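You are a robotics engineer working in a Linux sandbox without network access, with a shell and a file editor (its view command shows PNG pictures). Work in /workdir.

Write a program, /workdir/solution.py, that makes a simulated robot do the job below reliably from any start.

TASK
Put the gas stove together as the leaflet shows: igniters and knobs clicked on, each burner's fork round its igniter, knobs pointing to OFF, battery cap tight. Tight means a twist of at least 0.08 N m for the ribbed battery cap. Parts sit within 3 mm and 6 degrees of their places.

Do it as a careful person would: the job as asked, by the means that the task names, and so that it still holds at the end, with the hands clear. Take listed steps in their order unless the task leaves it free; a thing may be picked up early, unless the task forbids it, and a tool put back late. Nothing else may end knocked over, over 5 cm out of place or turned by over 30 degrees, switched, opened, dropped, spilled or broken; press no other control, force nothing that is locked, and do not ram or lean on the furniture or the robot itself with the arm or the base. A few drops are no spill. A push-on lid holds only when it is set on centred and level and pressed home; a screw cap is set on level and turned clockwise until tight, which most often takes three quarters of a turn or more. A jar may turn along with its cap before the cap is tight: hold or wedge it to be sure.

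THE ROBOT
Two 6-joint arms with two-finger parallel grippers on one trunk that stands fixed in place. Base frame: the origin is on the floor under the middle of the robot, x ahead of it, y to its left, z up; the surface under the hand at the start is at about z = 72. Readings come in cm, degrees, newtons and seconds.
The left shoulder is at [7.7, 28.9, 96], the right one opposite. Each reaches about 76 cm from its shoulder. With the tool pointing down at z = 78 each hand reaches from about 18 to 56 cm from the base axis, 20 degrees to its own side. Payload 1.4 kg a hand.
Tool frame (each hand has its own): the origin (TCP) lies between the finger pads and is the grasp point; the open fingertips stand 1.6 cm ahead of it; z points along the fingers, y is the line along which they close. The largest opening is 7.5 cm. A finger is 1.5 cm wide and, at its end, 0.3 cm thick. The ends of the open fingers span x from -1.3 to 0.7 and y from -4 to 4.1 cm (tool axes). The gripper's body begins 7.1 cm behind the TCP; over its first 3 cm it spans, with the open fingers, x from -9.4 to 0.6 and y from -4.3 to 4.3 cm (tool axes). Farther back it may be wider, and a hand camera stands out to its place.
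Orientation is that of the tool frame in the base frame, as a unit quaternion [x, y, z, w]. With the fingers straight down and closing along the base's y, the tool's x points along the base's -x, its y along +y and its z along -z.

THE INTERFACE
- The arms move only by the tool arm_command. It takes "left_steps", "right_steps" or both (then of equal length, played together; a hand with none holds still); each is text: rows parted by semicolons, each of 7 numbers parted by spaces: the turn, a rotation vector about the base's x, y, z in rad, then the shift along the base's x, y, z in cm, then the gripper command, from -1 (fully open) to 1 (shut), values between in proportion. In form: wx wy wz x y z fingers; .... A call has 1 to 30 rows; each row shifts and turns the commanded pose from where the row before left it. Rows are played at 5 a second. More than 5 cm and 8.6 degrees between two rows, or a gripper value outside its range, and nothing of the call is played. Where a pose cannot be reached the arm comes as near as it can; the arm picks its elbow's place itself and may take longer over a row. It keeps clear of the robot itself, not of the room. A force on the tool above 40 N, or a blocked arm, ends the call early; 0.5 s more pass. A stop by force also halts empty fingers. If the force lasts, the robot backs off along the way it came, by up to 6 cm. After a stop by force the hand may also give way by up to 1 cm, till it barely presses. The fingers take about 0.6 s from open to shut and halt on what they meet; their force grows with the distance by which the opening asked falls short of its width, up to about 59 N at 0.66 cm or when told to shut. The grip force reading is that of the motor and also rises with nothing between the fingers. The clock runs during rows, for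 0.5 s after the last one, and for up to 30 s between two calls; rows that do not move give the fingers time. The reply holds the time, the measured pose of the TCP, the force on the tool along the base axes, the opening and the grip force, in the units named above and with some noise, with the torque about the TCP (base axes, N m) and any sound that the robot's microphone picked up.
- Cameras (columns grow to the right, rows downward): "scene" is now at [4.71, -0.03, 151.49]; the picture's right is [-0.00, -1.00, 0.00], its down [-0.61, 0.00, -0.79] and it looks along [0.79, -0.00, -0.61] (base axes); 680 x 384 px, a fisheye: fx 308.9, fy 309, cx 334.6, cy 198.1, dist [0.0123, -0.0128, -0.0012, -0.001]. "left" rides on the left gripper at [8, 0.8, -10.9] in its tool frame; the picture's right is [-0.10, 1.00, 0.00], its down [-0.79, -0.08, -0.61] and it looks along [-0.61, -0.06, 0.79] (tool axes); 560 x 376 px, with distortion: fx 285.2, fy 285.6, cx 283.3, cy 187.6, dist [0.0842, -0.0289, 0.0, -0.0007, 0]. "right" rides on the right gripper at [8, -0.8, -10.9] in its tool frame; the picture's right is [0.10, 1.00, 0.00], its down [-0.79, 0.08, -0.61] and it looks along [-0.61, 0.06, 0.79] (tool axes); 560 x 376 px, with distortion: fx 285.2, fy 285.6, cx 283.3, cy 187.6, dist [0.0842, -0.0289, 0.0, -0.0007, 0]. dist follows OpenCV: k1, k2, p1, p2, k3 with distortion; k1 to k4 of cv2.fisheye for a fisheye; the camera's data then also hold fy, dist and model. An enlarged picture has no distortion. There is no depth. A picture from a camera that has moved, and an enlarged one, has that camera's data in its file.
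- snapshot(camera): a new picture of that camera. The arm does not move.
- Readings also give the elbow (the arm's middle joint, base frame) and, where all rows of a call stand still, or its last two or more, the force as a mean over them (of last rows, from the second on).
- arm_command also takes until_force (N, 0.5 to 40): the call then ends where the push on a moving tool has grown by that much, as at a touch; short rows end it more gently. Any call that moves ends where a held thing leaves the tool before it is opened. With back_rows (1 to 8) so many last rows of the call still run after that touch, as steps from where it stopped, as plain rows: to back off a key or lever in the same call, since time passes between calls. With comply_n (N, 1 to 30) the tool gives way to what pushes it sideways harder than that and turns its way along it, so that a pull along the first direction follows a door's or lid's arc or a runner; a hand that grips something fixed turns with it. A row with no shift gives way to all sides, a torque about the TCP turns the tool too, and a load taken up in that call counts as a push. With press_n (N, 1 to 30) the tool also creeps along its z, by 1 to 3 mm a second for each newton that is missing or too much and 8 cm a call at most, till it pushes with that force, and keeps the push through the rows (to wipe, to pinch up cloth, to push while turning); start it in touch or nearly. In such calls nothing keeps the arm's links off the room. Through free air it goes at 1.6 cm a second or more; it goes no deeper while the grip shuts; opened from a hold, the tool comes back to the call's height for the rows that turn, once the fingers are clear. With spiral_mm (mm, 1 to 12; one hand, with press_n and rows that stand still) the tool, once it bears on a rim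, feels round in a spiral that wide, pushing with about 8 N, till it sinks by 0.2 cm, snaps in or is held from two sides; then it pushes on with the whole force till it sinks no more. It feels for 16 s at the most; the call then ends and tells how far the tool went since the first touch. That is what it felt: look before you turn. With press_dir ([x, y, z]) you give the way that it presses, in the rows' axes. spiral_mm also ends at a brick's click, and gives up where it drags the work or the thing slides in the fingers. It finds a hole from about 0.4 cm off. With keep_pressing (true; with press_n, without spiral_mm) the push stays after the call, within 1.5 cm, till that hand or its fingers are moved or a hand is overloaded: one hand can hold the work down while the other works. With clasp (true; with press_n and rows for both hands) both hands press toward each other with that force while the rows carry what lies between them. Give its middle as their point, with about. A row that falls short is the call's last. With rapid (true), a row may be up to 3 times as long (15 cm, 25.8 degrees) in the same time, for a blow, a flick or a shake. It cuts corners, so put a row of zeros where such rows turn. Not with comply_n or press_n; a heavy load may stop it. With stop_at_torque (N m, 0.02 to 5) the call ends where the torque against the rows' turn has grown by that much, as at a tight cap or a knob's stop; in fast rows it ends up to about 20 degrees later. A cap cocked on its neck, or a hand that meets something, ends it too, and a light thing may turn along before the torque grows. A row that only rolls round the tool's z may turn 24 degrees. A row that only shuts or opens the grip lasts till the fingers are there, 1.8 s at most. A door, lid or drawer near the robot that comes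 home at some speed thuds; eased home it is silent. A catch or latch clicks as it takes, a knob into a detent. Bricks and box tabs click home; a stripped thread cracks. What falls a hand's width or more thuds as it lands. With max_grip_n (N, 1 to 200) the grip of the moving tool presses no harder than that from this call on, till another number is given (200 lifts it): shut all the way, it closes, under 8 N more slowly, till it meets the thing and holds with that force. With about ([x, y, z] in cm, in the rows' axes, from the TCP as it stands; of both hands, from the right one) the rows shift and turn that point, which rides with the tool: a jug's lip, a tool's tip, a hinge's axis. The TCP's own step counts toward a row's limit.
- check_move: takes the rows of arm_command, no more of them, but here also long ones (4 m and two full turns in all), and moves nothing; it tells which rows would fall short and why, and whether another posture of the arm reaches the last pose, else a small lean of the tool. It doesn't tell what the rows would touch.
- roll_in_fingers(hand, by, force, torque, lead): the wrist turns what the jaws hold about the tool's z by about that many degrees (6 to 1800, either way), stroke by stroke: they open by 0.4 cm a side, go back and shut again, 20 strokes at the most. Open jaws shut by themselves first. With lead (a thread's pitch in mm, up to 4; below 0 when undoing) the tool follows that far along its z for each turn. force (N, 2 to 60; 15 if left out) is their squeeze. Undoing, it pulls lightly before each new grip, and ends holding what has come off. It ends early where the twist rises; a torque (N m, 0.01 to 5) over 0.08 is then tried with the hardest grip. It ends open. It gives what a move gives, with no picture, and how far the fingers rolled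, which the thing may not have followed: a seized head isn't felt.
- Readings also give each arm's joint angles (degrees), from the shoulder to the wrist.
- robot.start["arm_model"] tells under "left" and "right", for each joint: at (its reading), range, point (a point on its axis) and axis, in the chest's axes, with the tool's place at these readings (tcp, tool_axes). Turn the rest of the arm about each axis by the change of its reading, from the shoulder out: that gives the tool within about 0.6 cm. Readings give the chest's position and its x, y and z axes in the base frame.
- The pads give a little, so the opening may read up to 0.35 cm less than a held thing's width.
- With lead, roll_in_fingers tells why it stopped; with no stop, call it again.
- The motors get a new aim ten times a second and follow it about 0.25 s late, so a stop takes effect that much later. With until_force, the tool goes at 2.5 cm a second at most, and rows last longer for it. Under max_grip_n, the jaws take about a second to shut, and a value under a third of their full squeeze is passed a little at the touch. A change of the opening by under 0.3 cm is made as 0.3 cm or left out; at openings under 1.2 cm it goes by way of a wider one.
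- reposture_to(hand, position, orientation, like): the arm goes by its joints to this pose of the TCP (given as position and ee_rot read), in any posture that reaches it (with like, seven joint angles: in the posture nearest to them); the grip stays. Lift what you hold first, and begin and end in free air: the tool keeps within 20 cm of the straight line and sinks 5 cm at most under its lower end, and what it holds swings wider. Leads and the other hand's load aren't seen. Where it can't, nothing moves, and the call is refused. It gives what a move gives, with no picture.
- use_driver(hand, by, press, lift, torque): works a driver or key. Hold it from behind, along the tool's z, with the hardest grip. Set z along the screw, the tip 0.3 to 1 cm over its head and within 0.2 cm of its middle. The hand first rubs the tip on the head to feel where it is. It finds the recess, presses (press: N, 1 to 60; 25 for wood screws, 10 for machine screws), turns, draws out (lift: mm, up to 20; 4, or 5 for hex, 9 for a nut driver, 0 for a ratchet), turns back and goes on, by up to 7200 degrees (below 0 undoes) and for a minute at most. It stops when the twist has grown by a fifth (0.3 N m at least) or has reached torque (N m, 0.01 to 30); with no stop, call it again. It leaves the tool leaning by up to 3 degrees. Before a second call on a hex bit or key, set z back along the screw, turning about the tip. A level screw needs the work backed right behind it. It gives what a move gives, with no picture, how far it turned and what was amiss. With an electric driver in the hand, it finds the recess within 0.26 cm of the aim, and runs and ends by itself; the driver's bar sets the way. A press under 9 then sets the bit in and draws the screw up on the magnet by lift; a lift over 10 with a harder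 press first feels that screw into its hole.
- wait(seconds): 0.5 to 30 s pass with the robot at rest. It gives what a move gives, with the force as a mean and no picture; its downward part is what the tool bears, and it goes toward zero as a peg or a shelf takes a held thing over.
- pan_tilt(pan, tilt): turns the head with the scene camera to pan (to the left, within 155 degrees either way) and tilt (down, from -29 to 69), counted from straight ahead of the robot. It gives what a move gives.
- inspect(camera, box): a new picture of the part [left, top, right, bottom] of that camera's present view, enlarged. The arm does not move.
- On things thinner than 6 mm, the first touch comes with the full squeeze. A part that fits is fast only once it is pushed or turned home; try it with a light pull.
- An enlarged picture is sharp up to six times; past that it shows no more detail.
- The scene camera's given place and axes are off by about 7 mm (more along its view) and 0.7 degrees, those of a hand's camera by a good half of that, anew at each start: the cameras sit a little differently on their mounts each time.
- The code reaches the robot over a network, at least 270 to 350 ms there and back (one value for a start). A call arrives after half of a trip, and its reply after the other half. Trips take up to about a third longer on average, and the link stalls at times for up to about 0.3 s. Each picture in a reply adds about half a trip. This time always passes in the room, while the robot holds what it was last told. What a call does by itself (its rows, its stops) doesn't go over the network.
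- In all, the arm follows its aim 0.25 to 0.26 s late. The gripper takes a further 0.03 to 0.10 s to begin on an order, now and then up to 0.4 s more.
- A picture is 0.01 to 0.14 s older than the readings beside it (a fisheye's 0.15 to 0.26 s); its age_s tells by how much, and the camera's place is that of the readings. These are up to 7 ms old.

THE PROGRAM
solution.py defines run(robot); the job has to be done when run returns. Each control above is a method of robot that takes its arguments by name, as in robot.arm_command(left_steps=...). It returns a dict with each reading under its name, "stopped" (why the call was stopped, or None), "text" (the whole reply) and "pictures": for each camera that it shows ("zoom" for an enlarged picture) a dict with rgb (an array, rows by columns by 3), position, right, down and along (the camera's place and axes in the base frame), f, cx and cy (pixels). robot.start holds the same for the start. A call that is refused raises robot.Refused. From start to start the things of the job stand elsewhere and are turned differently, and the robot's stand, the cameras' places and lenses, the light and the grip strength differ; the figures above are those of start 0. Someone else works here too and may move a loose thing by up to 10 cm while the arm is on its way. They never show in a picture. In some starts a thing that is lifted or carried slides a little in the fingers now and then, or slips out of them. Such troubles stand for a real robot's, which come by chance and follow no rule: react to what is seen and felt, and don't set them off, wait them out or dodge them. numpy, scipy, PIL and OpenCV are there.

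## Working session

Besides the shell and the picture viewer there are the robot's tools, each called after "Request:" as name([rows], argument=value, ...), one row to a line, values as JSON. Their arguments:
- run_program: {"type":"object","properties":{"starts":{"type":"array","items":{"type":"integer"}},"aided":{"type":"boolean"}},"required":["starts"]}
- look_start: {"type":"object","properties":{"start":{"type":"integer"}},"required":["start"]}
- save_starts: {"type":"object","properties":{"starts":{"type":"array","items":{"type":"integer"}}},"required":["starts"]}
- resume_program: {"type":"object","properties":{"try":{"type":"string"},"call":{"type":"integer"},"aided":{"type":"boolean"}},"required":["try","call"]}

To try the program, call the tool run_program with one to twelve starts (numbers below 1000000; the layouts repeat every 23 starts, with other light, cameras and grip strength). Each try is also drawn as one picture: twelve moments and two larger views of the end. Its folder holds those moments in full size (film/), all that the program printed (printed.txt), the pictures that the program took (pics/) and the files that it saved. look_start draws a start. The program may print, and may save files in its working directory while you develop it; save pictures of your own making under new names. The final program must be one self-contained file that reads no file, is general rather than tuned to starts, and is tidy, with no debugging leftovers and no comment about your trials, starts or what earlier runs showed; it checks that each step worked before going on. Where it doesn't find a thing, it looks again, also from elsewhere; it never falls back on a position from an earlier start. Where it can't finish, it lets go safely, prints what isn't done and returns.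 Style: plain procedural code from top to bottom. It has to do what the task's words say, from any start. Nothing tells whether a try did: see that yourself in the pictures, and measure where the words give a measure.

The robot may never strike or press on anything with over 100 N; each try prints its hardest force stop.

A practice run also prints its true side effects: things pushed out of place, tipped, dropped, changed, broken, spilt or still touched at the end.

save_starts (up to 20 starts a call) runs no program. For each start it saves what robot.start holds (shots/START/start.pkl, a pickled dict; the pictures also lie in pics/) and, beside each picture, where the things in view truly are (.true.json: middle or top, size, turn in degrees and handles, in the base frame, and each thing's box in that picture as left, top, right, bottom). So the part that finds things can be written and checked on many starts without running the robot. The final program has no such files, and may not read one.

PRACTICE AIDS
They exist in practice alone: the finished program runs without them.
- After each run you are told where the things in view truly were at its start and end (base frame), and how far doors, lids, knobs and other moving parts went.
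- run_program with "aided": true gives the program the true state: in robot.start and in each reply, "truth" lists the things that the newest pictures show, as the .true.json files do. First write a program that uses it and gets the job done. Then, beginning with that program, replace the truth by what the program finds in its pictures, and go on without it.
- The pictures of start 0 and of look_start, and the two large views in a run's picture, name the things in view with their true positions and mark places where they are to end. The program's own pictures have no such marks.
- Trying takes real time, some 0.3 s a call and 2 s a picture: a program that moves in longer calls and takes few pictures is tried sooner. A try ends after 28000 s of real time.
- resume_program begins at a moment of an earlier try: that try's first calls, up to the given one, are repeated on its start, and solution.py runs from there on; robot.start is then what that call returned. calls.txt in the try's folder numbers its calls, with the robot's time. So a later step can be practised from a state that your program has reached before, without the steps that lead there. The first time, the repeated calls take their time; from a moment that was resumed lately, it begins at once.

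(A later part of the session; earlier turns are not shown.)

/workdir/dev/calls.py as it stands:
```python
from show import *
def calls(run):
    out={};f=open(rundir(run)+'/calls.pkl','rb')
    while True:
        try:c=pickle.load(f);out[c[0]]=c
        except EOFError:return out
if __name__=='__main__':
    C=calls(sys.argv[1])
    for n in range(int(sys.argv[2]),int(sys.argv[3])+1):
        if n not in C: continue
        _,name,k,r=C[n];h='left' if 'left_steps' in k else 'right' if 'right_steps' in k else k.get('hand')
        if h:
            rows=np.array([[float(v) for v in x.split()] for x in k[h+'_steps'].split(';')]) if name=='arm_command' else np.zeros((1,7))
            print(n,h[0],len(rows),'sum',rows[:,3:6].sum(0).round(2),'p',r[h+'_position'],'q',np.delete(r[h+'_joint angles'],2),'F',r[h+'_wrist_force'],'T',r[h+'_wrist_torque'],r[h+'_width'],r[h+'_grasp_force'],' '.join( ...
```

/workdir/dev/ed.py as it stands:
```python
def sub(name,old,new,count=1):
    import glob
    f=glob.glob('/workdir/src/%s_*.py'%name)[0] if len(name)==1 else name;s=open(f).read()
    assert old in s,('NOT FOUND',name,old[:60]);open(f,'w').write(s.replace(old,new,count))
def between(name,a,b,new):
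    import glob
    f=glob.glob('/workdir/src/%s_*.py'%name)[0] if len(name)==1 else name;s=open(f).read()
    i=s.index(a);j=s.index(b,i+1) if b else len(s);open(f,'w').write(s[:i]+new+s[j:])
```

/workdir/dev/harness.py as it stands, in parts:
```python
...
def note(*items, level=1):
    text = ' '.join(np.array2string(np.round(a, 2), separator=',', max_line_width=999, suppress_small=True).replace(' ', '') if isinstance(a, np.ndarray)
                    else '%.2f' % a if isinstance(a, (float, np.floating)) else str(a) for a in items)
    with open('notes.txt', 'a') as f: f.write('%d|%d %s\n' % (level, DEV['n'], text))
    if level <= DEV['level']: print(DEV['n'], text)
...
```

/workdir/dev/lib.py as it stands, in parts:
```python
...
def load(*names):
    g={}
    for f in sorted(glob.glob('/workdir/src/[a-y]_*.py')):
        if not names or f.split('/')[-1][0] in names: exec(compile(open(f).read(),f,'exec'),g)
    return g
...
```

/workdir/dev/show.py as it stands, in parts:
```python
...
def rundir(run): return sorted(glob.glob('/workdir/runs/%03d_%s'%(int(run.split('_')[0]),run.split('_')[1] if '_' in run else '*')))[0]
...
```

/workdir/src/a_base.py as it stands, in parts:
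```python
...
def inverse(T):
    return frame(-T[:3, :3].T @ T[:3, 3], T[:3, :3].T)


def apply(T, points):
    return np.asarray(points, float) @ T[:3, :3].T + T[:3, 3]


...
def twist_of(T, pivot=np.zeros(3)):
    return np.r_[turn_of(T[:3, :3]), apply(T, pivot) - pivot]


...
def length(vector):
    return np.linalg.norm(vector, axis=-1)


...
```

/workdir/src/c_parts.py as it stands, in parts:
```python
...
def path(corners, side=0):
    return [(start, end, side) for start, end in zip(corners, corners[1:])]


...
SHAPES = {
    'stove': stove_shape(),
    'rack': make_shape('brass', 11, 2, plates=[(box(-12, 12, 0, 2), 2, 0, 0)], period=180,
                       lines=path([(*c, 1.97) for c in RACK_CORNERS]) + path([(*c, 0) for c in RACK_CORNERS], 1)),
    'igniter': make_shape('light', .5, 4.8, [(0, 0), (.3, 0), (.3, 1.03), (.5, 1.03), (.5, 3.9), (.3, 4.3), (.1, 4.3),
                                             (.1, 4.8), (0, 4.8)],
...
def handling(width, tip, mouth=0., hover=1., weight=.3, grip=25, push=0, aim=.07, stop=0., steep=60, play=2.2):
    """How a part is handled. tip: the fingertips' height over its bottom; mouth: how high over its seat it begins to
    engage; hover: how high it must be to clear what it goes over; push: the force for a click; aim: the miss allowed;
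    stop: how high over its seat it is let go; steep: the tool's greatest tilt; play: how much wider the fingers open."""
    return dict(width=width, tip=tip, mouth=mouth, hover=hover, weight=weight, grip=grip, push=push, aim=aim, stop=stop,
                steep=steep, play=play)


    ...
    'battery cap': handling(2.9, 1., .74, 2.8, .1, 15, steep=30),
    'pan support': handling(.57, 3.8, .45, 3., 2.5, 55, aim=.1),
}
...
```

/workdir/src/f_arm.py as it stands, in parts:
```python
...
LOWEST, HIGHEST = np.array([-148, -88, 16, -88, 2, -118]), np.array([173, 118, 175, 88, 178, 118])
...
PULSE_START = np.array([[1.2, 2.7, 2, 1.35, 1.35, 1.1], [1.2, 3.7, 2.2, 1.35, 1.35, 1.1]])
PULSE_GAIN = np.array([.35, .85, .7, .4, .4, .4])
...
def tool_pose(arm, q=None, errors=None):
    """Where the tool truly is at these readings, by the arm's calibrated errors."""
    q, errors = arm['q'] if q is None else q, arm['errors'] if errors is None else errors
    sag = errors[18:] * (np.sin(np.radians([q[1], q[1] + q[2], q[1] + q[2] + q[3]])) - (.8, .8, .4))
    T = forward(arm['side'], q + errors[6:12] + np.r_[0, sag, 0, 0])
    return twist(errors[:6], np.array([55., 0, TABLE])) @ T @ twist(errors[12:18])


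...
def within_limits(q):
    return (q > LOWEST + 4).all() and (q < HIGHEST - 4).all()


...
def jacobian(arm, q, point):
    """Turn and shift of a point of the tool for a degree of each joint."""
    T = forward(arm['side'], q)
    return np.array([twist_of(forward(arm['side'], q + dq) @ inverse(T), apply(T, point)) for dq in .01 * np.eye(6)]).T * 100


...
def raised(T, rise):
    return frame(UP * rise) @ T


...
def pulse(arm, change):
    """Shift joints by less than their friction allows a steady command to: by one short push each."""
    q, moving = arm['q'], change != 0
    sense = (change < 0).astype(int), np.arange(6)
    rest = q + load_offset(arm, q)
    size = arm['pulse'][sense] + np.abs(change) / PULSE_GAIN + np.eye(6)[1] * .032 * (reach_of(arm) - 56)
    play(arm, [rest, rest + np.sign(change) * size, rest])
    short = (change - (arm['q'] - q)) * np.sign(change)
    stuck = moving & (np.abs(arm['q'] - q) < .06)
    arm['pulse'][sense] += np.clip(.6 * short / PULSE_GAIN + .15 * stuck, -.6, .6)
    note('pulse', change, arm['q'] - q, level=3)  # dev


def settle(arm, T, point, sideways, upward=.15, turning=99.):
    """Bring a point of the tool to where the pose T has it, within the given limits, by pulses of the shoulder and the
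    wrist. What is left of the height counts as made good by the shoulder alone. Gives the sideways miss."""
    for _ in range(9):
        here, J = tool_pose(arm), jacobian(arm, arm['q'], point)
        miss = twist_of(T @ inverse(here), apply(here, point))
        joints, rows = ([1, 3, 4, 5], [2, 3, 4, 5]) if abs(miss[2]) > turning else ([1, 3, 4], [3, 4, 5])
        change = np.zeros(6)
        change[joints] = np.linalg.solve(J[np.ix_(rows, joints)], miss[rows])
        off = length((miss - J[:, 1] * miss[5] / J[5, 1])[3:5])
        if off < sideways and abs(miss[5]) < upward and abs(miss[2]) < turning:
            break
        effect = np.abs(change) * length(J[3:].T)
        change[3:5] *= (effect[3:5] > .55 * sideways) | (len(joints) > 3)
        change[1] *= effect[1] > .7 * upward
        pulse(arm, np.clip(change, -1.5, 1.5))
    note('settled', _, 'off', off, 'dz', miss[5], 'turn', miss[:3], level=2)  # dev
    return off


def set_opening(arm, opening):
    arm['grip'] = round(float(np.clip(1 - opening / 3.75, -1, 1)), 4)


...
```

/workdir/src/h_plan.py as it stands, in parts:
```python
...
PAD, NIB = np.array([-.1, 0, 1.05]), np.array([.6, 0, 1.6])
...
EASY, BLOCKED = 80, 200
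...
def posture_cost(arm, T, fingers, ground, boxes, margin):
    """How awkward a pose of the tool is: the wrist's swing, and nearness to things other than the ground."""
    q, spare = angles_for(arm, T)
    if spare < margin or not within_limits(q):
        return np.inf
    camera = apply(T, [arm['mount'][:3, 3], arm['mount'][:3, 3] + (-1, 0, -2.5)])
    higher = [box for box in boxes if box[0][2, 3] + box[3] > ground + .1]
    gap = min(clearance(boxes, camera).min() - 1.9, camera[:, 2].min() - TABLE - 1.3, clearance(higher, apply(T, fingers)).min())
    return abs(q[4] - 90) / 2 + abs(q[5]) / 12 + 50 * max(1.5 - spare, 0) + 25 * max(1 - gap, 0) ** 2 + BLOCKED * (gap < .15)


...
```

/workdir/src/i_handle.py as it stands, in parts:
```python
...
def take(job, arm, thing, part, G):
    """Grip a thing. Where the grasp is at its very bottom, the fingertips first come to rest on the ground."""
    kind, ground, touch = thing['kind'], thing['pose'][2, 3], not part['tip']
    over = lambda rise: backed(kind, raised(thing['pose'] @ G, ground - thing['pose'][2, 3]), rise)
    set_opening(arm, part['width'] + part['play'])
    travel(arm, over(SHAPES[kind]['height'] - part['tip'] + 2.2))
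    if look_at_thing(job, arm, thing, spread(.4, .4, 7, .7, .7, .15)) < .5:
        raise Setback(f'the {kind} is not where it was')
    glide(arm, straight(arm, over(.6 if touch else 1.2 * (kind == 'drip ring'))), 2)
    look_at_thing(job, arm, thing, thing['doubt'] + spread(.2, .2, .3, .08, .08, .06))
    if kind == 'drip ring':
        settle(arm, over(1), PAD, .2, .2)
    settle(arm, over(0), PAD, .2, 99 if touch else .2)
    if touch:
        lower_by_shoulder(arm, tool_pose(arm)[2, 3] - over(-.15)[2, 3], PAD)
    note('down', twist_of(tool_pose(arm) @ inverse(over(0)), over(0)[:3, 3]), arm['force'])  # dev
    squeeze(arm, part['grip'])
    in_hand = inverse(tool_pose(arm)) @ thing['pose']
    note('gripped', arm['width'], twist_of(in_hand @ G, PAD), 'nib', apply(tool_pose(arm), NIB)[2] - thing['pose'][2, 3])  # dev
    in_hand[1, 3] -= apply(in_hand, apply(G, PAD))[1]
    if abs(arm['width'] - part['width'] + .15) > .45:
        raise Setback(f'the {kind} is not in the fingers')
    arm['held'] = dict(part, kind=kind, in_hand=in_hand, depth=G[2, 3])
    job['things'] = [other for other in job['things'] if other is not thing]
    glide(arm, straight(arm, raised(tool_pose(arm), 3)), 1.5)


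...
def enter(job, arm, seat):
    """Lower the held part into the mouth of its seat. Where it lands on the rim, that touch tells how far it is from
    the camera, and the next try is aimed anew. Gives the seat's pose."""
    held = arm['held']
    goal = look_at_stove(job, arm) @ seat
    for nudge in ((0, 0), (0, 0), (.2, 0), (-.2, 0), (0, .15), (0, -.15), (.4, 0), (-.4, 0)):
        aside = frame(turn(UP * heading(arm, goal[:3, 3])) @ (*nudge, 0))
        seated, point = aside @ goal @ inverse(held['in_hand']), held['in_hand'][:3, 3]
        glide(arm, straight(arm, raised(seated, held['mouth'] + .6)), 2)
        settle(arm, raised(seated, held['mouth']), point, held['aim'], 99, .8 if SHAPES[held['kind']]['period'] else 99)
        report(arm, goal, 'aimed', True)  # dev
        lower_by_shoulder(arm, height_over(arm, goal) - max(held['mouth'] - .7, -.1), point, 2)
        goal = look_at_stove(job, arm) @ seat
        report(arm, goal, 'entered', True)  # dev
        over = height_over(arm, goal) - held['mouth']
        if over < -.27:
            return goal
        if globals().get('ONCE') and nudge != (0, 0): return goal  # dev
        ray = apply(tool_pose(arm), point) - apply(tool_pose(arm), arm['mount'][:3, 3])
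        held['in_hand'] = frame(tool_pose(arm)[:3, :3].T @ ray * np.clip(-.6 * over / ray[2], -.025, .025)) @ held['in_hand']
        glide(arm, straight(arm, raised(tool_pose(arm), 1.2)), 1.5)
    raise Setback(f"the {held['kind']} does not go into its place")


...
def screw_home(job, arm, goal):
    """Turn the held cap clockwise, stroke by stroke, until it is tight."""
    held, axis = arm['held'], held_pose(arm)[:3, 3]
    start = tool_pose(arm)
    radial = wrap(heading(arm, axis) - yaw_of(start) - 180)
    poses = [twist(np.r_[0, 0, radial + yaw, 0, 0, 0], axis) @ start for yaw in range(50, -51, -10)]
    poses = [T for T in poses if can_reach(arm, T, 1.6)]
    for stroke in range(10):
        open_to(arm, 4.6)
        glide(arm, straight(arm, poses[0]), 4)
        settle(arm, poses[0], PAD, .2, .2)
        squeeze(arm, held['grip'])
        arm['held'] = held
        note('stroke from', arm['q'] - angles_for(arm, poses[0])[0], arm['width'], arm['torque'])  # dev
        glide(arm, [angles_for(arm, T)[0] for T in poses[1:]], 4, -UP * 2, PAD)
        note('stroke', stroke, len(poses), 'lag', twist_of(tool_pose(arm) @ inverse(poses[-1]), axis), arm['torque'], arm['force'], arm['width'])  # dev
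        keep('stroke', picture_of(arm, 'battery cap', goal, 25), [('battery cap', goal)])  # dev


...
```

View /tmp/m.png

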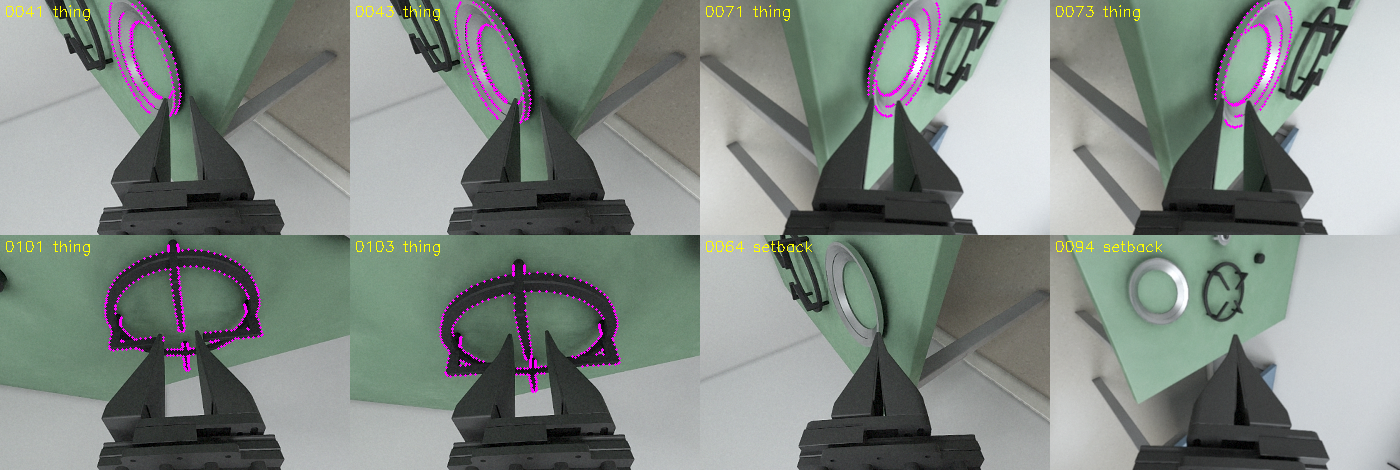

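```bash
cd /workdir/dev; python calls.py 20_start3 40 46 | cut -c1-420;python calls.py 20_start3 70 75 | cut -c1-420; python calls.py 20_start3 113 122 | cut -c1-200; grep "^3|1[12]" ../runs/020_start3/notes.txt; for s in 8 1 0; do sed -n '/^0|39/,$p' ../runs/020_start$s/notes.txt | cut -c1-150 | grep -v "^[34]|"; done
```

```text
40 l 28 sum [ 23.05  -5.08 -24.29] p [30.64, 47.66, 77.0] q [-59.8  38.9 162.8 -69.5  55.9  57.2] F [-0.1, -0.3, 5.0] T [-0.07, 0.05, 0.03] 1.86 0.0 
42 l 4 sum [ 2.12 -0.14 -1.37] p [31.64, 47.61, 76.32] q [-57.2  41.7 161.4 -72.1  58.2  59.9] F [-2.1, 0.5, 3.9] T [-0.05, 0.0, -0.08] 1.86 0.1 
44 l 3 sum [-1.14 -0.16  0.74] p [31.15, 47.52, 76.95] q [-58.9  39.6 162.  -69.8  55.4  57.6] F [0.5, -1.2, -4.2] T [-0.01, -0.02, -0.03] 1.86 0.1 
45 l 3 sum [-0.68 -0.1   0.6 ] p [30.39, 47.34, 77.4] q [-61.2  37.9 162.5 -67.4  52.1  54.7] F [0.8, -0.8, -4.5] T [0.01, -0.08, -0.01] 1.86 0.0 
46 l 3 sum [-0.76 -0.18  0.45] p [29.55, 47.27, 77.87] q [-63.7  35.7 163.  -63.9  49.3  51.5] F [1.8, 0.2, -4.2] T [-0.01, -0.05, 0.03] 1.86 0.1 
70 r 28 sum [ 23.86  13.47 -24.47] p [31.38, -39.28, 78.22] q [-47.9  31.5 169.6 -64.9  54.7  57.2] F [-0.3, 0.5, 3.5] T [0.05, 0.07, -0.05] 1.85 0.0 
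72 r 7 sum [ 1.7   0.28 -1.49] p [33.0, -39.0, 77.25] q [-43.9  37.1 167.1 -70.   57.1  60.5] F [-1.7, -1.2, 3.4] T [0.01, 0.02, 0.05] 1.85 0.1 
74 r 3 sum [-0.29  0.22  2.  ] p [33.25, -39.12, 79.29] q [-44.   28.5 167.7 -62.9  56.4  60.5] F [0.6, 1.3, -3.9] T [-0.02, -0.07, 0.07] 1.85 0.1 
75 r 3 sum [ 0.17 -0.09  1.98] p [33.5, -39.25, 81.16] q [-44.1  20.4 167.8 -55.5  55.9  60.6] F [1.8, 0.8, -4.0] T [-0.04, -0.06, -0.03] 1.85 0.0 
113 l 4 sum [ 0.26 -0.59 -1.5 ] p [58.07, 16.2, 84.63] q [ 12.4  52.1  60.9  44.   73.6 -34.5] F [6.5, 0.5, -2.3] T [0.04, 0.08, -0.1] 0.58 54.5 
114 l 5 sum [-1.18  0.53 -1.92] p [58.04, 16.28, 84.45] q [ 12.3  52.2  61.   43.9  73.6 -34.5] F [1.2, 0.0, -0.2] T [-0.14, -0.21, -0.02] 0.58 55.5 
115 l 5 sum [-0.03  0.08 -0.19] p [58.02, 16.3, 84.42] q [ 12.3  52.1  61.2  43.8  73.6 -34.5] F [2.5, 0.4, -0.9] T [-0.11, -0.15, -0.02] 0.58 55.3 
116 l 7 sum [-0.02  0.02 -0.03] p [58.0, 16.32, 84.4] q [ 12.2  52.1  61.4  43.6  73.5 -34.5] F [2.1, 0.6, 0.7] T [-0.17, -0.2, -0.1] 0.58 54.8 
117 l 7 sum [-0.02  0.02 -0.02] p [57.99, 16.32, 84.39] q [ 12.2  52.1  61.5  43.5  73.5 -34.5] F [1.8, 0.9, -0.7] T [-0.2, -0.27, -0.1] 0.58 54.9 
118 l 7 sum [-0.01 -0.   -0.01] p [58.0, 16.33, 84.38] q [ 12.2  52.1  61.5  43.5  73.4 -34.4] F [4.6, -0.8, 0.1] T [-0.07, -0.24, -0.11] 0.58 55.2 
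119 l 7 sum [ 0.01  0.01 -0.01] p [57.98, 16.36, 84.35] q [ 12.2  52.   61.6  43.4  73.4 -34.4] F [0.6, 0.4, -0.6] T [-0.11, -0.21, -0.11] 0.58 55.3 
120 l 7 sum [-0.02  0.03 -0.03] p [58.01, 16.36, 84.35] q [ 12.2  52.1  61.6  43.3  73.4 -34.5] F [3.8, -0.1, 0.8] T [-0.09, -0.23, -0.07] 0.58 55.2 
121 l 7 sum [0.03 0.   0.  ] p [57.97, 16.33, 84.32] q [ 12.2  51.9  61.9  43.1  73.4 -34.4] F [1.6, 0.5, -0.4] T [-0.06, -0.17, -0.14] 0.58 54.9 
122 l 7 sum [-0.04 -0.03 -0.03] p [57.93, 16.39, 84.27] q [ 12.1  51.7  62.5  42.7  73.3 -34.4] F [-6.3, 1.7, -3.3] T [-0.02, -0.16, -0.09] 0.58 54.6 
3|114 pulse [0.,0.,0.,-1.5,0.24,0.] [-0.07,0.11,0.18,-0.14,0.01,-0.04]
3|115 pulse [0.,0.,0.,-1.5,0.,0.] [-0.02,-0.07,0.2,-0.15,0.01,0.09]
3|116 pulse [0.,-0.,0.,-1.5,0.,0.] [-0.05,-0.02,0.09,-0.03,-0.13,-0.03]
3|117 pulse [0.,-0.,0.,-1.5,-0.,0.] [-0.,-0.04,0.1,-0.08,0.01,0.11]
3|118 pulse [0.,-0.,0.,-1.5,-0.,0.] [-0.02,-0.1,0.23,-0.24,-0.03,0.]
3|119 pulse [0.,-0.,0.,-1.5,-0.,0.] [-0.07,-0.02,0.11,-0.05,-0.14,-0.04]
3|120 pulse [0.,-0.,0.,-1.5,-0.,0.] [0.03,0.05,-0.1,0.02,0.12,0.01]
3|121 pulse [0.,-0.,0.,-1.5,-0.,0.] [-0.,-0.17,0.42,-0.34,-0.13,0.04]
3|122 pulse [0.,-0.,0.,-1.5,0.,0.] [-0.06,-0.12,0.33,-0.2,-0.02,-0.05]
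0|39 ==  2 mixer tube -1 t 222
1|39 plan mixer tube False 21.67 left 20.00
1|41 thing mixer tube 0.91 [-0.04,0.23,5.35,0.,0.63,-0.01] 0.58
1|43 thing mixer tube 0.93 [0.28,0.44,-1.63,0.03,0.06,-0.03] 0.56
2|44 settled 1 off 0.15 dz -0.08 turn [0.5,0.24,-1.61]
1|44 down [-0.5,-0.24,1.61,-0.01,-0.16,0.08] [-0.3,0.1,1.2]
1|46 gripped 1.68 [0.26,0.36,1.63,0.08,0.14,0.07] nib 2.40
1|49 held 0.97 [-0.12,0.28,0.04,-0.05,0.01,-0.01]
1|50 stove 0.97 [0.03,0.01,0.11,0.22,-0.01,0.01] [0.32,0.68,0.37,0.14,0.08,0.12]
2|55 settled 4 off 0.07 dz -0.97 turn [0.08,0.52,0.05]
1|55    aimed off [0.24,-0.02,2.92] turn [0.04,-0.53,-0.05] F [-0.,-0.,-1.] w 1.68
0|39 ==  12 bezel -1 t 217
1|39 plan bezel False 13.14 left 10.00
1|41 thing bezel 0.71 [0.07,0.17,0.,-0.28,0.25,0.05] 0.04
1|43 thing bezel 0.64 [-0.03,-0.,0.02,-0.02,0.07,-0.01] 0.03
2|44 settled 1 off 0.15 dz -0.31 turn [0.56,0.88,-0.07]
1|45 down [-0.18,-0.15,-0.,0.02,-0.1,0.01] [-1.8,0.6,6.3]
1|47 gripped 4.40 [-0.05,0.23,0.,0.09,0.07,-0.04] nib -0.02
1|50 held 0.61 [-0.54,-0.66,0.09,-0.06,-0.01,0.05]
1|51 stove 0.94 [0.16,-0.06,0.32,0.09,0.07,-0.05] [0.34,0.59,0.45,0.18,0.13,0.17]
2|55 settled 3 off 0.04 dz -0.14 turn [0.9,-0.03,0.1]
1|55    aimed off [0.03,-0.03,0.89] turn [-0.87,-0.24,-0.1] F [-5.,2.,-1.] w 4.40
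0|39 ==  14 battery 0 t 222
1|39 plan battery False 20.27 left 20.00
1|41 thing battery 0.81 [-0.08,-0.19,-1.48,0.41,-0.92,-0.06] 0.55
1|43 thing battery 0.87 [0.08,0.01,-1.08,-0.16,-0.17,-0.01] 0.54
2|45 settled 2 off 0.05 dz 0.08 turn [0.46,-0.66,-0.89]
1|45 down [-0.46,0.66,0.89,-0.06,0.06,-0.07] [-0.4,1.4,0.8]
1|47 gripped 1.33 [-0.28,-0.29,1.22,-0.1,-0.09,0.02] nib 3.38
1|50 held 0.91 [0.05,0.24,-0.02,0.,-0.01,-0.]
1|51 stove 0.96 [0.05,0.03,0.24,0.07,0.07,0.02] [0.5,0.67,0.6,0.18,0.18,0.23]
2|53 settled 1 off 0.03 dz -0.56 turn [0.02,0.29,0.23]
1|53    aimed off [0.18,-0.03,4.36] turn [0.11,-0.27,-0.23] F [1.,1.,-1.] w 1.33
```

```bash
cd /workdir/dev; cat > t19.py <<'E'
from calls import *
import re
for run in ['17','19','20_start3','20_start8','20_start1','20_start0']:
    C=calls(run)
    for l in open(rundir(run)+'/notes.txt'):
        m=re.match(r'4\|(\d+) glide (\w+) (\S+) (\S+) (\S+)',l)
        if m:
            q=np.delete(C[int(m[1])][3][m[2]+'_joint angles'],2)
            if q[2]>128: print(run,m[1],m[2],q,m[5])
E
python t19.py; python - <<'E'
import pickle
d=pickle.load(open('/workdir/shots/0/start.pkl','rb'))
for j in d['arm_model']['left']['joints'] if 'joints' in d['arm_model']['left'] else d['arm_model']['left'].items(): print(j)
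E
```

```text
17 104 left [ 26.9  13.9 138.8  -3.8  89.6  -0.2] [0.14,0.52,0.07,1.56,-0.54,-0.56]
17 106 left [ 26.9  22.4 142.5 -16.5  92.2   3.2] [0.17,0.49,0.48,0.61,-0.03,-0.42]
17 111 left [ 26.9  15.2 141.3  -9.9  92.2   3.2] [-0.01,-0.2,0.15,-0.15,0.06,0.09]
19 186 left [-31.6  32.3 129.4  -8.9  91.   -0.6] [-0.14,0.54,0.07,0.15,-0.14,-0.19]
19 192 left [-31.7  26.8 128.6  -3.4  90.3  -0.5] [-0.05,-0.34,-0.1,-0.32,-0.58,0.01]
19 195 left [-31.8  31.8 129.5 -10.7  89.9  -0.5] [-0.03,-0.66,0.01,-0.63,-0.26,0.14]
20_start3 22 left [ 32.9   8.  134.9  -4.1 102.9  16.8] [0.13,0.79,0.33,-0.47,0.36,0.03]
20_start3 40 left [-59.8  38.9 162.8 -69.5  55.9  57.2] [-0.13,0.77,-0.19,-0.4,0.11,-0.22]
20_start3 42 left [-57.2  41.7 161.4 -72.1  58.2  59.9] [-2.68,-2.61,0.76,3.71,-2.74,-3.78]
20_start3 70 right [-47.9  31.5 169.6 -64.9  54.7  57.2] [0.02,-7.66,0.57,8.09,0.45,-0.29]
20_start3 72 right [-43.9  37.1 167.1 -70.   57.1  60.5] [0.12,-8.18,1.36,7.48,0.19,-0.24]
20_start8 22 left [ 31.2   8.3 134.1  -1.3 104.1  20.7] [0.2,0.62,0.06,-0.1,-0.37,-0.02]
('at', [32.46, 17.41, 0.0, 87.99, 74.06, 89.16, 31.55])
('range', [[-148.0, 173.0], [-88.0, 118.0], [0.0, 0.0], [2.0, 175.0], [-88.0, 88.0], [2.0, 178.0], [-118.0, 118.0]])
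('point', [[6.0, 30.0, -4.09], [7.69, 28.92, 0.0], [7.69, 28.92, 0.0], [14.35, 24.69, 25.19], [35.63, 11.15, 24.47], [39.02, 9.0, 17.11], [35.69, 11.06, 13.54]])
('axis', [[0.0, 0.0, -1.0], [0.5366, 0.8438, 0.0], [0.0, 0.0, 0.0], [0.5366, 0.8438, 0.0], [0.5366, 0.8438, 0.0], [0.8438, -0.5366, 0.0095], [-0.0002, 0.0174, 0.9998]])
('slides', [False, False, False, False, False, False, False])
('tcp', [31.29, 10.9, 0.44])
('tool_axes', [[-0.9999, 0.0159, -0.0005], [0.0159, 0.9997, -0.0174], [0.0002, -0.0174, -0.9998]])
```

```bash
cd /workdir/dev; cat > /tmp/e.py <<'E'
import sys; sys.path.insert(0,'/workdir/dev')
from ed import *
sub('f',"    return (q > LOWEST + 4).all() and (q < HIGHEST - 4).all()","    \"\"\"An arm that is folded tightly follows its commands badly, so that counts as a limit too.\"\"\"\n    return (q > LOWEST + 4).all() and (q < HIGHEST - 4).all() and q[2] < 154")
sub('h',"""    return abs(q[4] - 90) / 2 + abs(q[5]) / 12 + 50 * max(1.5 - spare, 0) + 25 * max(1 - gap, 0) ** 2 + BLOCKED * (gap < .15)
""","""    strain = abs(q[4] - 90) / 2 + abs(q[5]) / 12 + 50 * max(1.5 - spare, 0) + max(q[2] - 140, 0)
    return strain + 25 * max(1 - gap, 0) ** 2 + BLOCKED * (gap < .15)
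""")
between('f',"    arm['pulse'][sense] += ","    note('pulse'","""    arm['pulse'][sense] += np.clip(.6 * short / PULSE_GAIN + .15 * stuck, -.6, .6) * moving
    arm['pulse'] = np.clip(arm['pulse'], PULSE_START - 1.2, PULSE_START + 1.2)
""")
between('f',"def settle(","def set_opening(",'''def settle(arm, T, point, sideways, above=0., upward=.15, turning=99., leaning=3.):
    """Bring a point of the tool, by pulses, to where the pose T has it, or so far above that the shoulder alone can
    lower it there. The wrist makes up for small misses; the other joints help where the tool is turned or leans."""
    for _ in range(10):
        here, J = tool_pose(arm), jacobian(arm, arm['q'], point)
        miss = twist_of(T @ inverse(here), apply(here, point)) + J[:, 1] * above / J[5, 1]
        level = miss - J[:, 1] * miss[5] / J[5, 1]
        off, askew, turned = length(level[3:5]), length(level[:2]) > leaning, abs(miss[2]) > turning
        if off < sideways and abs(miss[5]) < upward and not askew and not turned:
            break
        change = np.zeros(6)
        joints, rows = ([1, 3, 4, 5], [2, 3, 4, 5]) if turned else ([1, 3, 4], [3, 4, 5])
        change[joints] = np.linalg.solve(J[np.ix_(rows, joints)], miss[rows])
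        if length((level - J @ change + J[:, 1] * miss[5] / J[5, 1])[:2]) > leaning and _ < 6:
            change = np.linalg.solve(J, miss)
            change *= np.abs(change) > .1
        else:
            effect = np.abs(change) * length(J[3:].T)
            change[3:5] *= (effect[3:5] > .55 * sideways) | turned
            change[1] *= effect[1] > .7 * upward
        if not change.any():
            break
        pulse(arm, change * min(1, 2 / np.abs(change).max()))
    note('settled', _, 'off', off, 'dz', miss[5], 'turn', level[:3], level=2)  # dev
    return off


''')
sub('i',"settle(arm, over(1), PAD, .2, .2)","settle(arm, over(1), PAD, .2, 0, .2, leaning=2)")
sub('i',"settle(arm, over(0), PAD, .2, 99 if touch else .2)","settle(arm, over(0), PAD, .2, .6 * touch, .45 if touch else .2)")
sub('i',"        settle(arm, raised(seated, held['mouth']), point, held['aim'], 99, .8 if SHAPES[held['kind']]['period'] else 99)",
"""        shape = SHAPES[held['kind']]
        settle(arm, raised(seated, held['mouth']), point, held['aim'], .6, .35,
               min(1, 4 / shape['radius']) if shape['period'] else 99, min(2, 7 / shape['radius']))""")
sub('i',"settle(arm, poses[0], PAD, .2, .2)","settle(arm, poses[0], PAD, .2, 0, .2)")
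sub('c',"handling(.57, 3.8, .45, 3., 2.5, 55","handling(.57, 3.8, .45, 3., 3.2, 55")
E
python /tmp/e.py; (python dry.py 0,1,2,3 0,1,2,3,4,5,14 > /tmp/a.txt &  python dry.py 4,5,6,7,8,10 0,1,2,3,4,5,14; wait; cat /tmp/a.txt); python show.py 20_start1 4 350 thing:c held:c
```

```text
4 3 0:l25/25(s-0>s0) 1:r40/40(s0>s-0) 2:l35/35(s-0>s-0) 3:r45/48(s0>s-0) 4:l52/40(s-38>s-16) 5:r52/35(s-45>s3) 14:l15/15(s-0>s0)
5 3 0:l25/25(s0>s0) 1:r35/35(s0>s0) 2:l35/35(s0>s0) 3:r40/40(s0>s0) 4:l52/37(s-42>s-10) 5:r52/34(s-45>s-3) 14:l20/20(s0>s0)
6 3 0:l30/30(s0>s0) 1:r35/35(s-0>s0) 2:l35/35(s0>s0) 3:r40/43(s-0>s0) 4:l52/40(s-43>s-17) 5:r52/37(s-52>s5) 14:l20/20(s0>s0)
7 2 0:l20/20(s-0>s0) 1:r25/25(s0>s0) 2:l30/30(s-0>s0) 3:r30/30(s0>s0) 4:l52/36(s-39>s-11) 5:r52/32(s-40>s0) 14:l15/15(s-0>s0)
8 2 0:l15/15(s0>s0) 1:r30/30(s-0>s0) 2:l20/20(s0>s0) 3:r40/40(s-0>s0) 4:l52/38(s-52>s-9) 5:r52/34(s-45>s-3) 14:l5/9(s0>s-2)
10 0 0:none 1:none 2:none 3:none 4:none 5:none 14:none
0 3 0:l25/25(s0>s0) 1:r40/40(s0>s0) 2:l30/32(s0>s0) 3:r45/45(s0>s0) 4:l52/37(s-46>s-7) 5:r52/36(s-46>s-6) 14:l20/20(s0>s0)
1 3 0:l30/30(s0>s0) 1:r35/35(s-0>s0) 2:l40/44(s0>s0) 3:r45/46(s-0>s0) 4:l52/39(s-46>s-12) 5:r52/34(s-47>s-1) 14:l20/20(s0>s0)
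2 2 0:l10/10(s0>s0) 1:l20/20(s0>s0) 2:l20/20(s0>s0) 3:l30/30(s0>s0) 4:l52/32(s-3>s-25) 5:l52/33(s-4>s-1) 14:l0/0(s0>s0)
3 2 0:l15/15(s-0>s0) 1:r25/25(s-0>s0) 2:l25/25(s-0>s0) 3:r30/30(s-0>s0) 4:l52/39(s-46>s-11) 5:r52/35(s-46>s2) 14:l10/10(s-0>s0)
```

View /tmp/m.png

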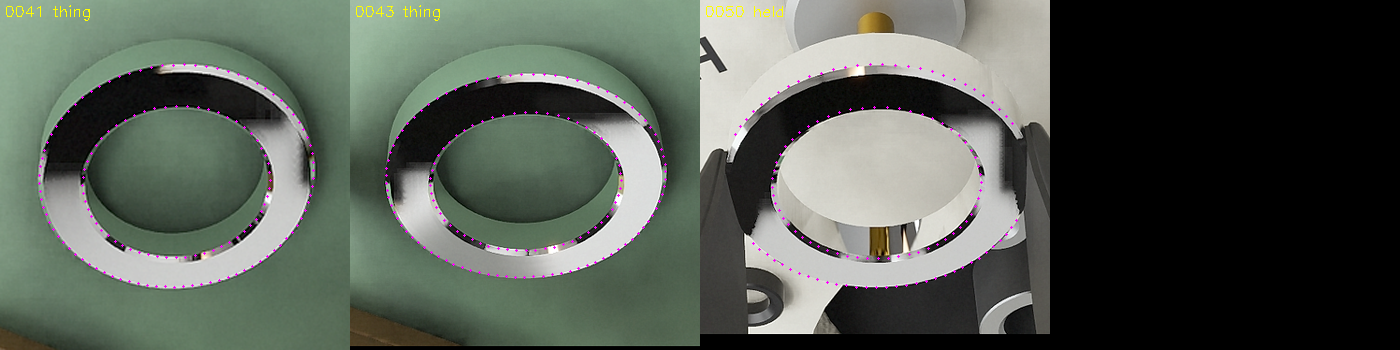

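```bash
cd /workdir; python dev/build.py SHOTS=1 ONCE=1 --level 0 "ONLY={3:(4,5,18,19),8:(2,6,8,10),1:(12,13,15,16),0:(14,16,17)}"
```

```text
built 1414 lines
```

Request:
run_program(starts=[3,8,1,0])

```text
start 3: the program ran to its end; ended at 287 s after 145 calls; force stops 0; side effects: none; picture: runs/021_start3/film.png
truly, at the start (base frame, cm): cream gas stove middle [57.3, 2.6, 75.9], turned -92.0 degrees; brass mixer tube middle [39.4, 14.0, 74.6], turned -98.0 degrees; drip ring middle [41.2, 48.8, 72.9], turned -94.0 degrees; large flame ring middle [48.9, 31.5, 72.6], turned -107.0 degrees; large burner cap middle [39.5, 36.2, 72.7], turned -93.0 degrees; black pan support middle [61.6, 52.4, 74.4], turned -75.0 degrees; chrome knob bezel middle [38.3, 22.9, 72.4], turned -62.0 degrees; brass mixer tube middle [36.6, -5.8, 74.6], turned -98.0 degrees; drip ring middle [41.9, -38.8, 72.9], turned -74.0 degrees; small burner head middle [60.2, -28.1, 73.4], turned -90.0 degrees; small flame ring middle [47.7, -24.4, 72.6], turned -86.0 degrees; small burner cap middle [35.4, -22.1, 72.7], turned -87.0 degrees; black pan support middle [61.3, -42.4, 74.4], turned -98.0 degrees; chrome knob bezel middle [35.1, -14.7, 72.4], turned -85.0 degrees; green igniter battery middle [38.0, 4.1, 75.1], turned -98.0 degrees; white igniter middle [38.7, 9.1, 75.4], turned -98.0 degrees
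truly, at the end (base frame, cm): cream gas stove middle [57.3, 2.6, 75.9], turned -92.0 degrees; brass mixer tube middle [39.4, 14.0, 74.6], turned -98.0 degrees; drip ring middle [39.6, 58.3, 72.9], turned -64.0 degrees; large burner head middle [58.6, 31.5, 73.4], turned -78.0 degrees; large flame ring middle [48.9, 31.5, 72.6], turned -107.0 degrees; large burner cap middle [39.5, 36.2, 72.7], turned -93.0 degrees; black pan support middle [61.1, 13.6, 80.6], turned 178.0 degrees; chrome knob bezel middle [38.3, 22.9, 72.4], turned -62.0 degrees; brass mixer tube middle [36.6, -5.8, 74.6], turned -98.0 degrees; drip ring middle [60.3, -6.5, 78.0], turned -84.0 degrees; small burner head middle [60.2, -28.1, 73.4], turned -90.0 degrees; small flame ring middle [47.7, -24.4, 72.6], turned -86.0 degrees; small burner cap middle [35.4, -22.1, 72.7], turned -87.0 degrees; black pan support middle [60.4, -6.3, 80.6], turned -2.0 degrees; chrome knob bezel middle [35.1, -14.7, 72.4], turned -85.0 degrees; green igniter battery middle [38.0, 4.1, 75.1], turned -98.0 degrees
39 ==  4 drip ring -1 t 204
41 SETBACK the drip ring is not where it was
46 ==  5 drip ring 1 t 228
84 ==  18 pan support -1 t 364
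112 ==  19 pan support 1 t 473
144 ==  end t 620

start 8: the program ran to its end; ended at 261 s after 139 calls; force stops 0; side effects: none; picture: runs/021_start8/film.png
truly, at the start (base frame, cm): cream gas stove middle [58.6, 6.0, 75.9], turned -85.0 degrees; brass mixer tube middle [38.6, 17.3, 74.6], turned -100.0 degrees; drip ring middle [41.0, 50.3, 72.9], turned -82.0 degrees; large burner head middle [58.2, 35.0, 73.4], turned -79.0 degrees; large flame ring middle [47.2, 34.9, 72.6], turned -99.0 degrees; large burner cap middle [36.0, 34.8, 72.7], turned -116.0 degrees; black pan support middle [61.6, 50.6, 74.4], turned -80.0 degrees; chrome knob bezel middle [37.7, 25.0, 72.4], turned -88.0 degrees; brass mixer tube middle [35.2, -2.4, 74.6], turned -100.0 degrees; drip ring middle [39.6, -42.0, 72.9], turned -86.0 degrees; small burner head middle [56.5, -28.6, 73.4], turned -78.0 degrees; small flame ring middle [47.5, -28.6, 72.6], turned -81.0 degrees; small burner cap middle [39.3, -22.7, 72.7], turned -61.0 degrees; black pan support middle [60.6, -42.6, 74.4], turned -87.0 degrees; chrome knob bezel middle [35.8, -11.8, 72.4], turned -105.0 degrees; green igniter battery middle [36.9, 7.4, 75.1], turned -100.0 degrees
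truly, at the end (base frame, cm): cream gas stove middle [58.6, 6.0, 75.9], turned -85.0 degrees; drip ring middle [41.0, 50.3, 72.9], turned -82.0 degrees; large burner head middle [59.3, 31.4, 73.4], turned -124.0 degrees; large flame ring middle [60.9, 17.8, 75.8], turned -115.0 degrees; large burner cap middle [60.6, 17.7, 79.9], turned -139.0 degrees; black pan support middle [61.6, 50.6, 74.4], turned -80.0 degrees; chrome knob bezel middle [37.7, 25.0, 72.4], turned -88.0 degrees; brass mixer tube middle [35.2, -2.4, 74.6], turned -99.0 degrees; drip ring middle [39.6, -42.0, 72.9], turned -86.0 degrees; small burner head middle [56.5, -28.6, 73.4], turned -78.0 degrees; small flame ring middle [47.5, -28.6, 72.6], turned -81.0 degrees; small burner cap middle [39.3, -22.7, 72.7], turned -61.0 degrees; black pan support middle [60.6, -42.6, 74.4], turned -87.0 degrees; chrome knob bezel middle [35.8, -11.8, 72.4], turned -105.0 degrees; green igniter battery middle [36.8, 7.4, 75.1], turned -99.0 degrees; black stove knob middle [72.1, 35.8, 73.3], turned -112.0 degrees
39 ==  2 mixer tube -1 t 210
64 ==  6 large burner head -1 t 298
80 SETBACK stopped in row 1 (left hand): the held thing left the tool; the commanded pose is now the measured one
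85 ==  8 large flame ring -1 t 369
110 ==  10 large burner cap -1 t 461
138 ==  end t 554

start 1: the program ran to its end; ended at 371 s after 196 calls; force stops 0; side effects: none; picture: runs/021_start1/film.png
truly, at the start (base frame, cm): cream gas stove middle [62.5, 2.9, 75.9], turned -91.0 degrees; brass mixer tube middle [38.3, 13.1, 74.6], turned -74.0 degrees; drip ring middle [39.9, 48.6, 72.9], turned -92.0 degrees; large burner head middle [55.8, 35.7, 73.4], turned -80.0 degrees; large flame ring middle [46.2, 29.8, 72.6], turned -105.0 degrees; large burner cap middle [35.9, 36.1, 72.7], turned -111.0 degrees; black pan support middle [64.3, 51.0, 74.4], turned -96.0 degrees; chrome knob bezel middle [36.2, 20.5, 72.4], turned -107.0 degrees; brass mixer tube middle [43.8, -6.1, 74.6], turned -74.0 degrees; drip ring middle [42.9, -40.2, 72.9], turned -106.0 degrees; small burner head middle [55.9, -24.2, 73.4], turned -113.0 degrees; small flame ring middle [47.5, -25.1, 72.6], turned -119.0 degrees; small burner cap middle [39.7, -26.0, 72.7], turned -121.0 degrees; black pan support middle [62.3, -38.4, 74.4], turned -88.0 degrees; chrome knob bezel middle [37.8, -18.0, 72.4], turned -95.0 degrees; green igniter battery middle [41.0, 3.5, 75.1], turned -74.0 degrees
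truly, at the end (base frame, cm): cream gas stove middle [62.5, 2.9, 75.9], turned -91.0 degrees; brass mixer tube middle [38.3, 13.1, 74.6], turned -74.0 degrees; drip ring middle [39.9, 48.6, 72.9], turned -92.0 degrees; large burner head middle [55.8, 35.7, 73.4], turned -80.0 degrees; large flame ring middle [46.2, 29.8, 72.6], turned -105.0 degrees; large burner cap middle [35.9, 36.1, 72.7], turned -111.0 degrees; black pan support middle [64.3, 51.0, 74.4], turned -96.0 degrees; chrome knob bezel middle [54.4, 14.2, 78.6], turned -91.0 degrees; brass mixer tube middle [43.8, -6.1, 74.6], turned -74.0 degrees; drip ring middle [42.9, -40.2, 72.9], turned -106.0 degrees; small burner head middle [55.9, -24.2, 73.4], turned -113.0 degrees; small flame ring middle [47.5, -25.1, 72.6], turned -119.0 degrees; small burner cap middle [39.7, -26.0, 72.7], turned -121.0 degrees; black pan support middle [62.3, -38.4, 74.4], turned -88.0 degrees; chrome knob bezel middle [53.9, -5.8, 78.6], turned -88.0 degrees; black stove knob middle [54.4, 14.2, 80.4], turned -91.0 degrees
39 ==  12 bezel -1 t 208
70 ==  13 bezel 1 t 324
97 ==  15 knob -1 t 427
112 ==  fetched t 498
150 ==  16 knob 1 t 628
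166 ==  fetched t 698
195 ==  end t 796

start 0: the program ran to its end; ended at 415 s after 226 calls; force stops 0; side effects: none; picture: runs/021_start0/film.png
truly, at the start (base frame, cm): cream gas stove middle [61.2, 4.7, 75.9], turned -85.0 degrees; brass mixer tube middle [36.6, 14.8, 74.6], turned -75.0 degrees; drip ring middle [41.0, 45.6, 72.9], turned -88.0 degrees; large burner head middle [58.4, 33.6, 73.4], turned -64.0 degrees; large flame ring middle [49.2, 33.0, 72.6], turned -89.0 degrees; large burner cap middle [37.1, 31.5, 72.7], turned -92.0 degrees; black pan support middle [62.6, 52.5, 74.4], turned -97.0 degrees; chrome knob bezel middle [34.8, 23.2, 72.4], turned -78.0 degrees; brass mixer tube middle [41.9, -4.5, 74.6], turned -75.0 degrees; drip ring middle [44.8, -42.6, 72.9], turned -107.0 degrees; small burner head middle [56.9, -28.3, 73.4], turned -82.0 degrees; small flame ring middle [46.8, -23.9, 72.6], turned -99.0 degrees; small burner cap middle [36.7, -22.2, 72.7], turned -84.0 degrees; black pan support middle [64.9, -43.3, 74.4], turned -92.0 degrees; chrome knob bezel middle [39.3, -14.3, 72.4], turned -102.0 degrees; green igniter battery middle [39.3, 5.1, 75.1], turned -75.0 degrees
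truly, at the end (base frame, cm): cream gas stove middle [61.2, 4.6, 75.9], turned -85.0 degrees; brass mixer tube middle [36.6, 14.8, 74.6], turned -75.0 degrees; drip ring middle [41.0, 45.6, 72.9], turned -88.0 degrees; large burner head middle [58.4, 33.6, 73.4], turned -64.0 degrees; large flame ring middle [49.2, 33.0, 72.6], turned -89.0 degrees; large burner cap middle [37.1, 31.5, 72.7], turned -92.0 degrees; black pan support middle [62.6, 52.5, 74.4], turned -97.0 degrees; chrome knob bezel middle [34.8, 23.2, 72.4], turned -78.0 degrees; brass mixer tube middle [41.9, -4.5, 74.6], turned -75.0 degrees; drip ring middle [44.8, -42.6, 72.9], turned -107.0 degrees; small burner head middle [56.9, -28.3, 73.4], turned -82.0 degrees; small flame ring middle [46.8, -23.9, 72.6], turned -99.0 degrees; small burner cap middle [36.7, -22.2, 72.7], turned -84.0 degrees; black pan support middle [64.9, -43.3, 74.4], turned -92.0 degrees; chrome knob bezel middle [39.3, -14.3, 72.4], turned -102.0 degrees; black stove knob middle [69.7, 36.3, 73.3], turned -119.0 degrees
39 ==  14 battery 0 t 210
64 ==  16 knob 1 t 302
111 ==  17 battery cap 0 t 487
132 ==  fetched t 562
193 ==  before screw t 775
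219 SETBACK stopped in row 1 (left hand): the held thing left the tool; the commanded pose is now the measured one
224 ==  end t 882
```

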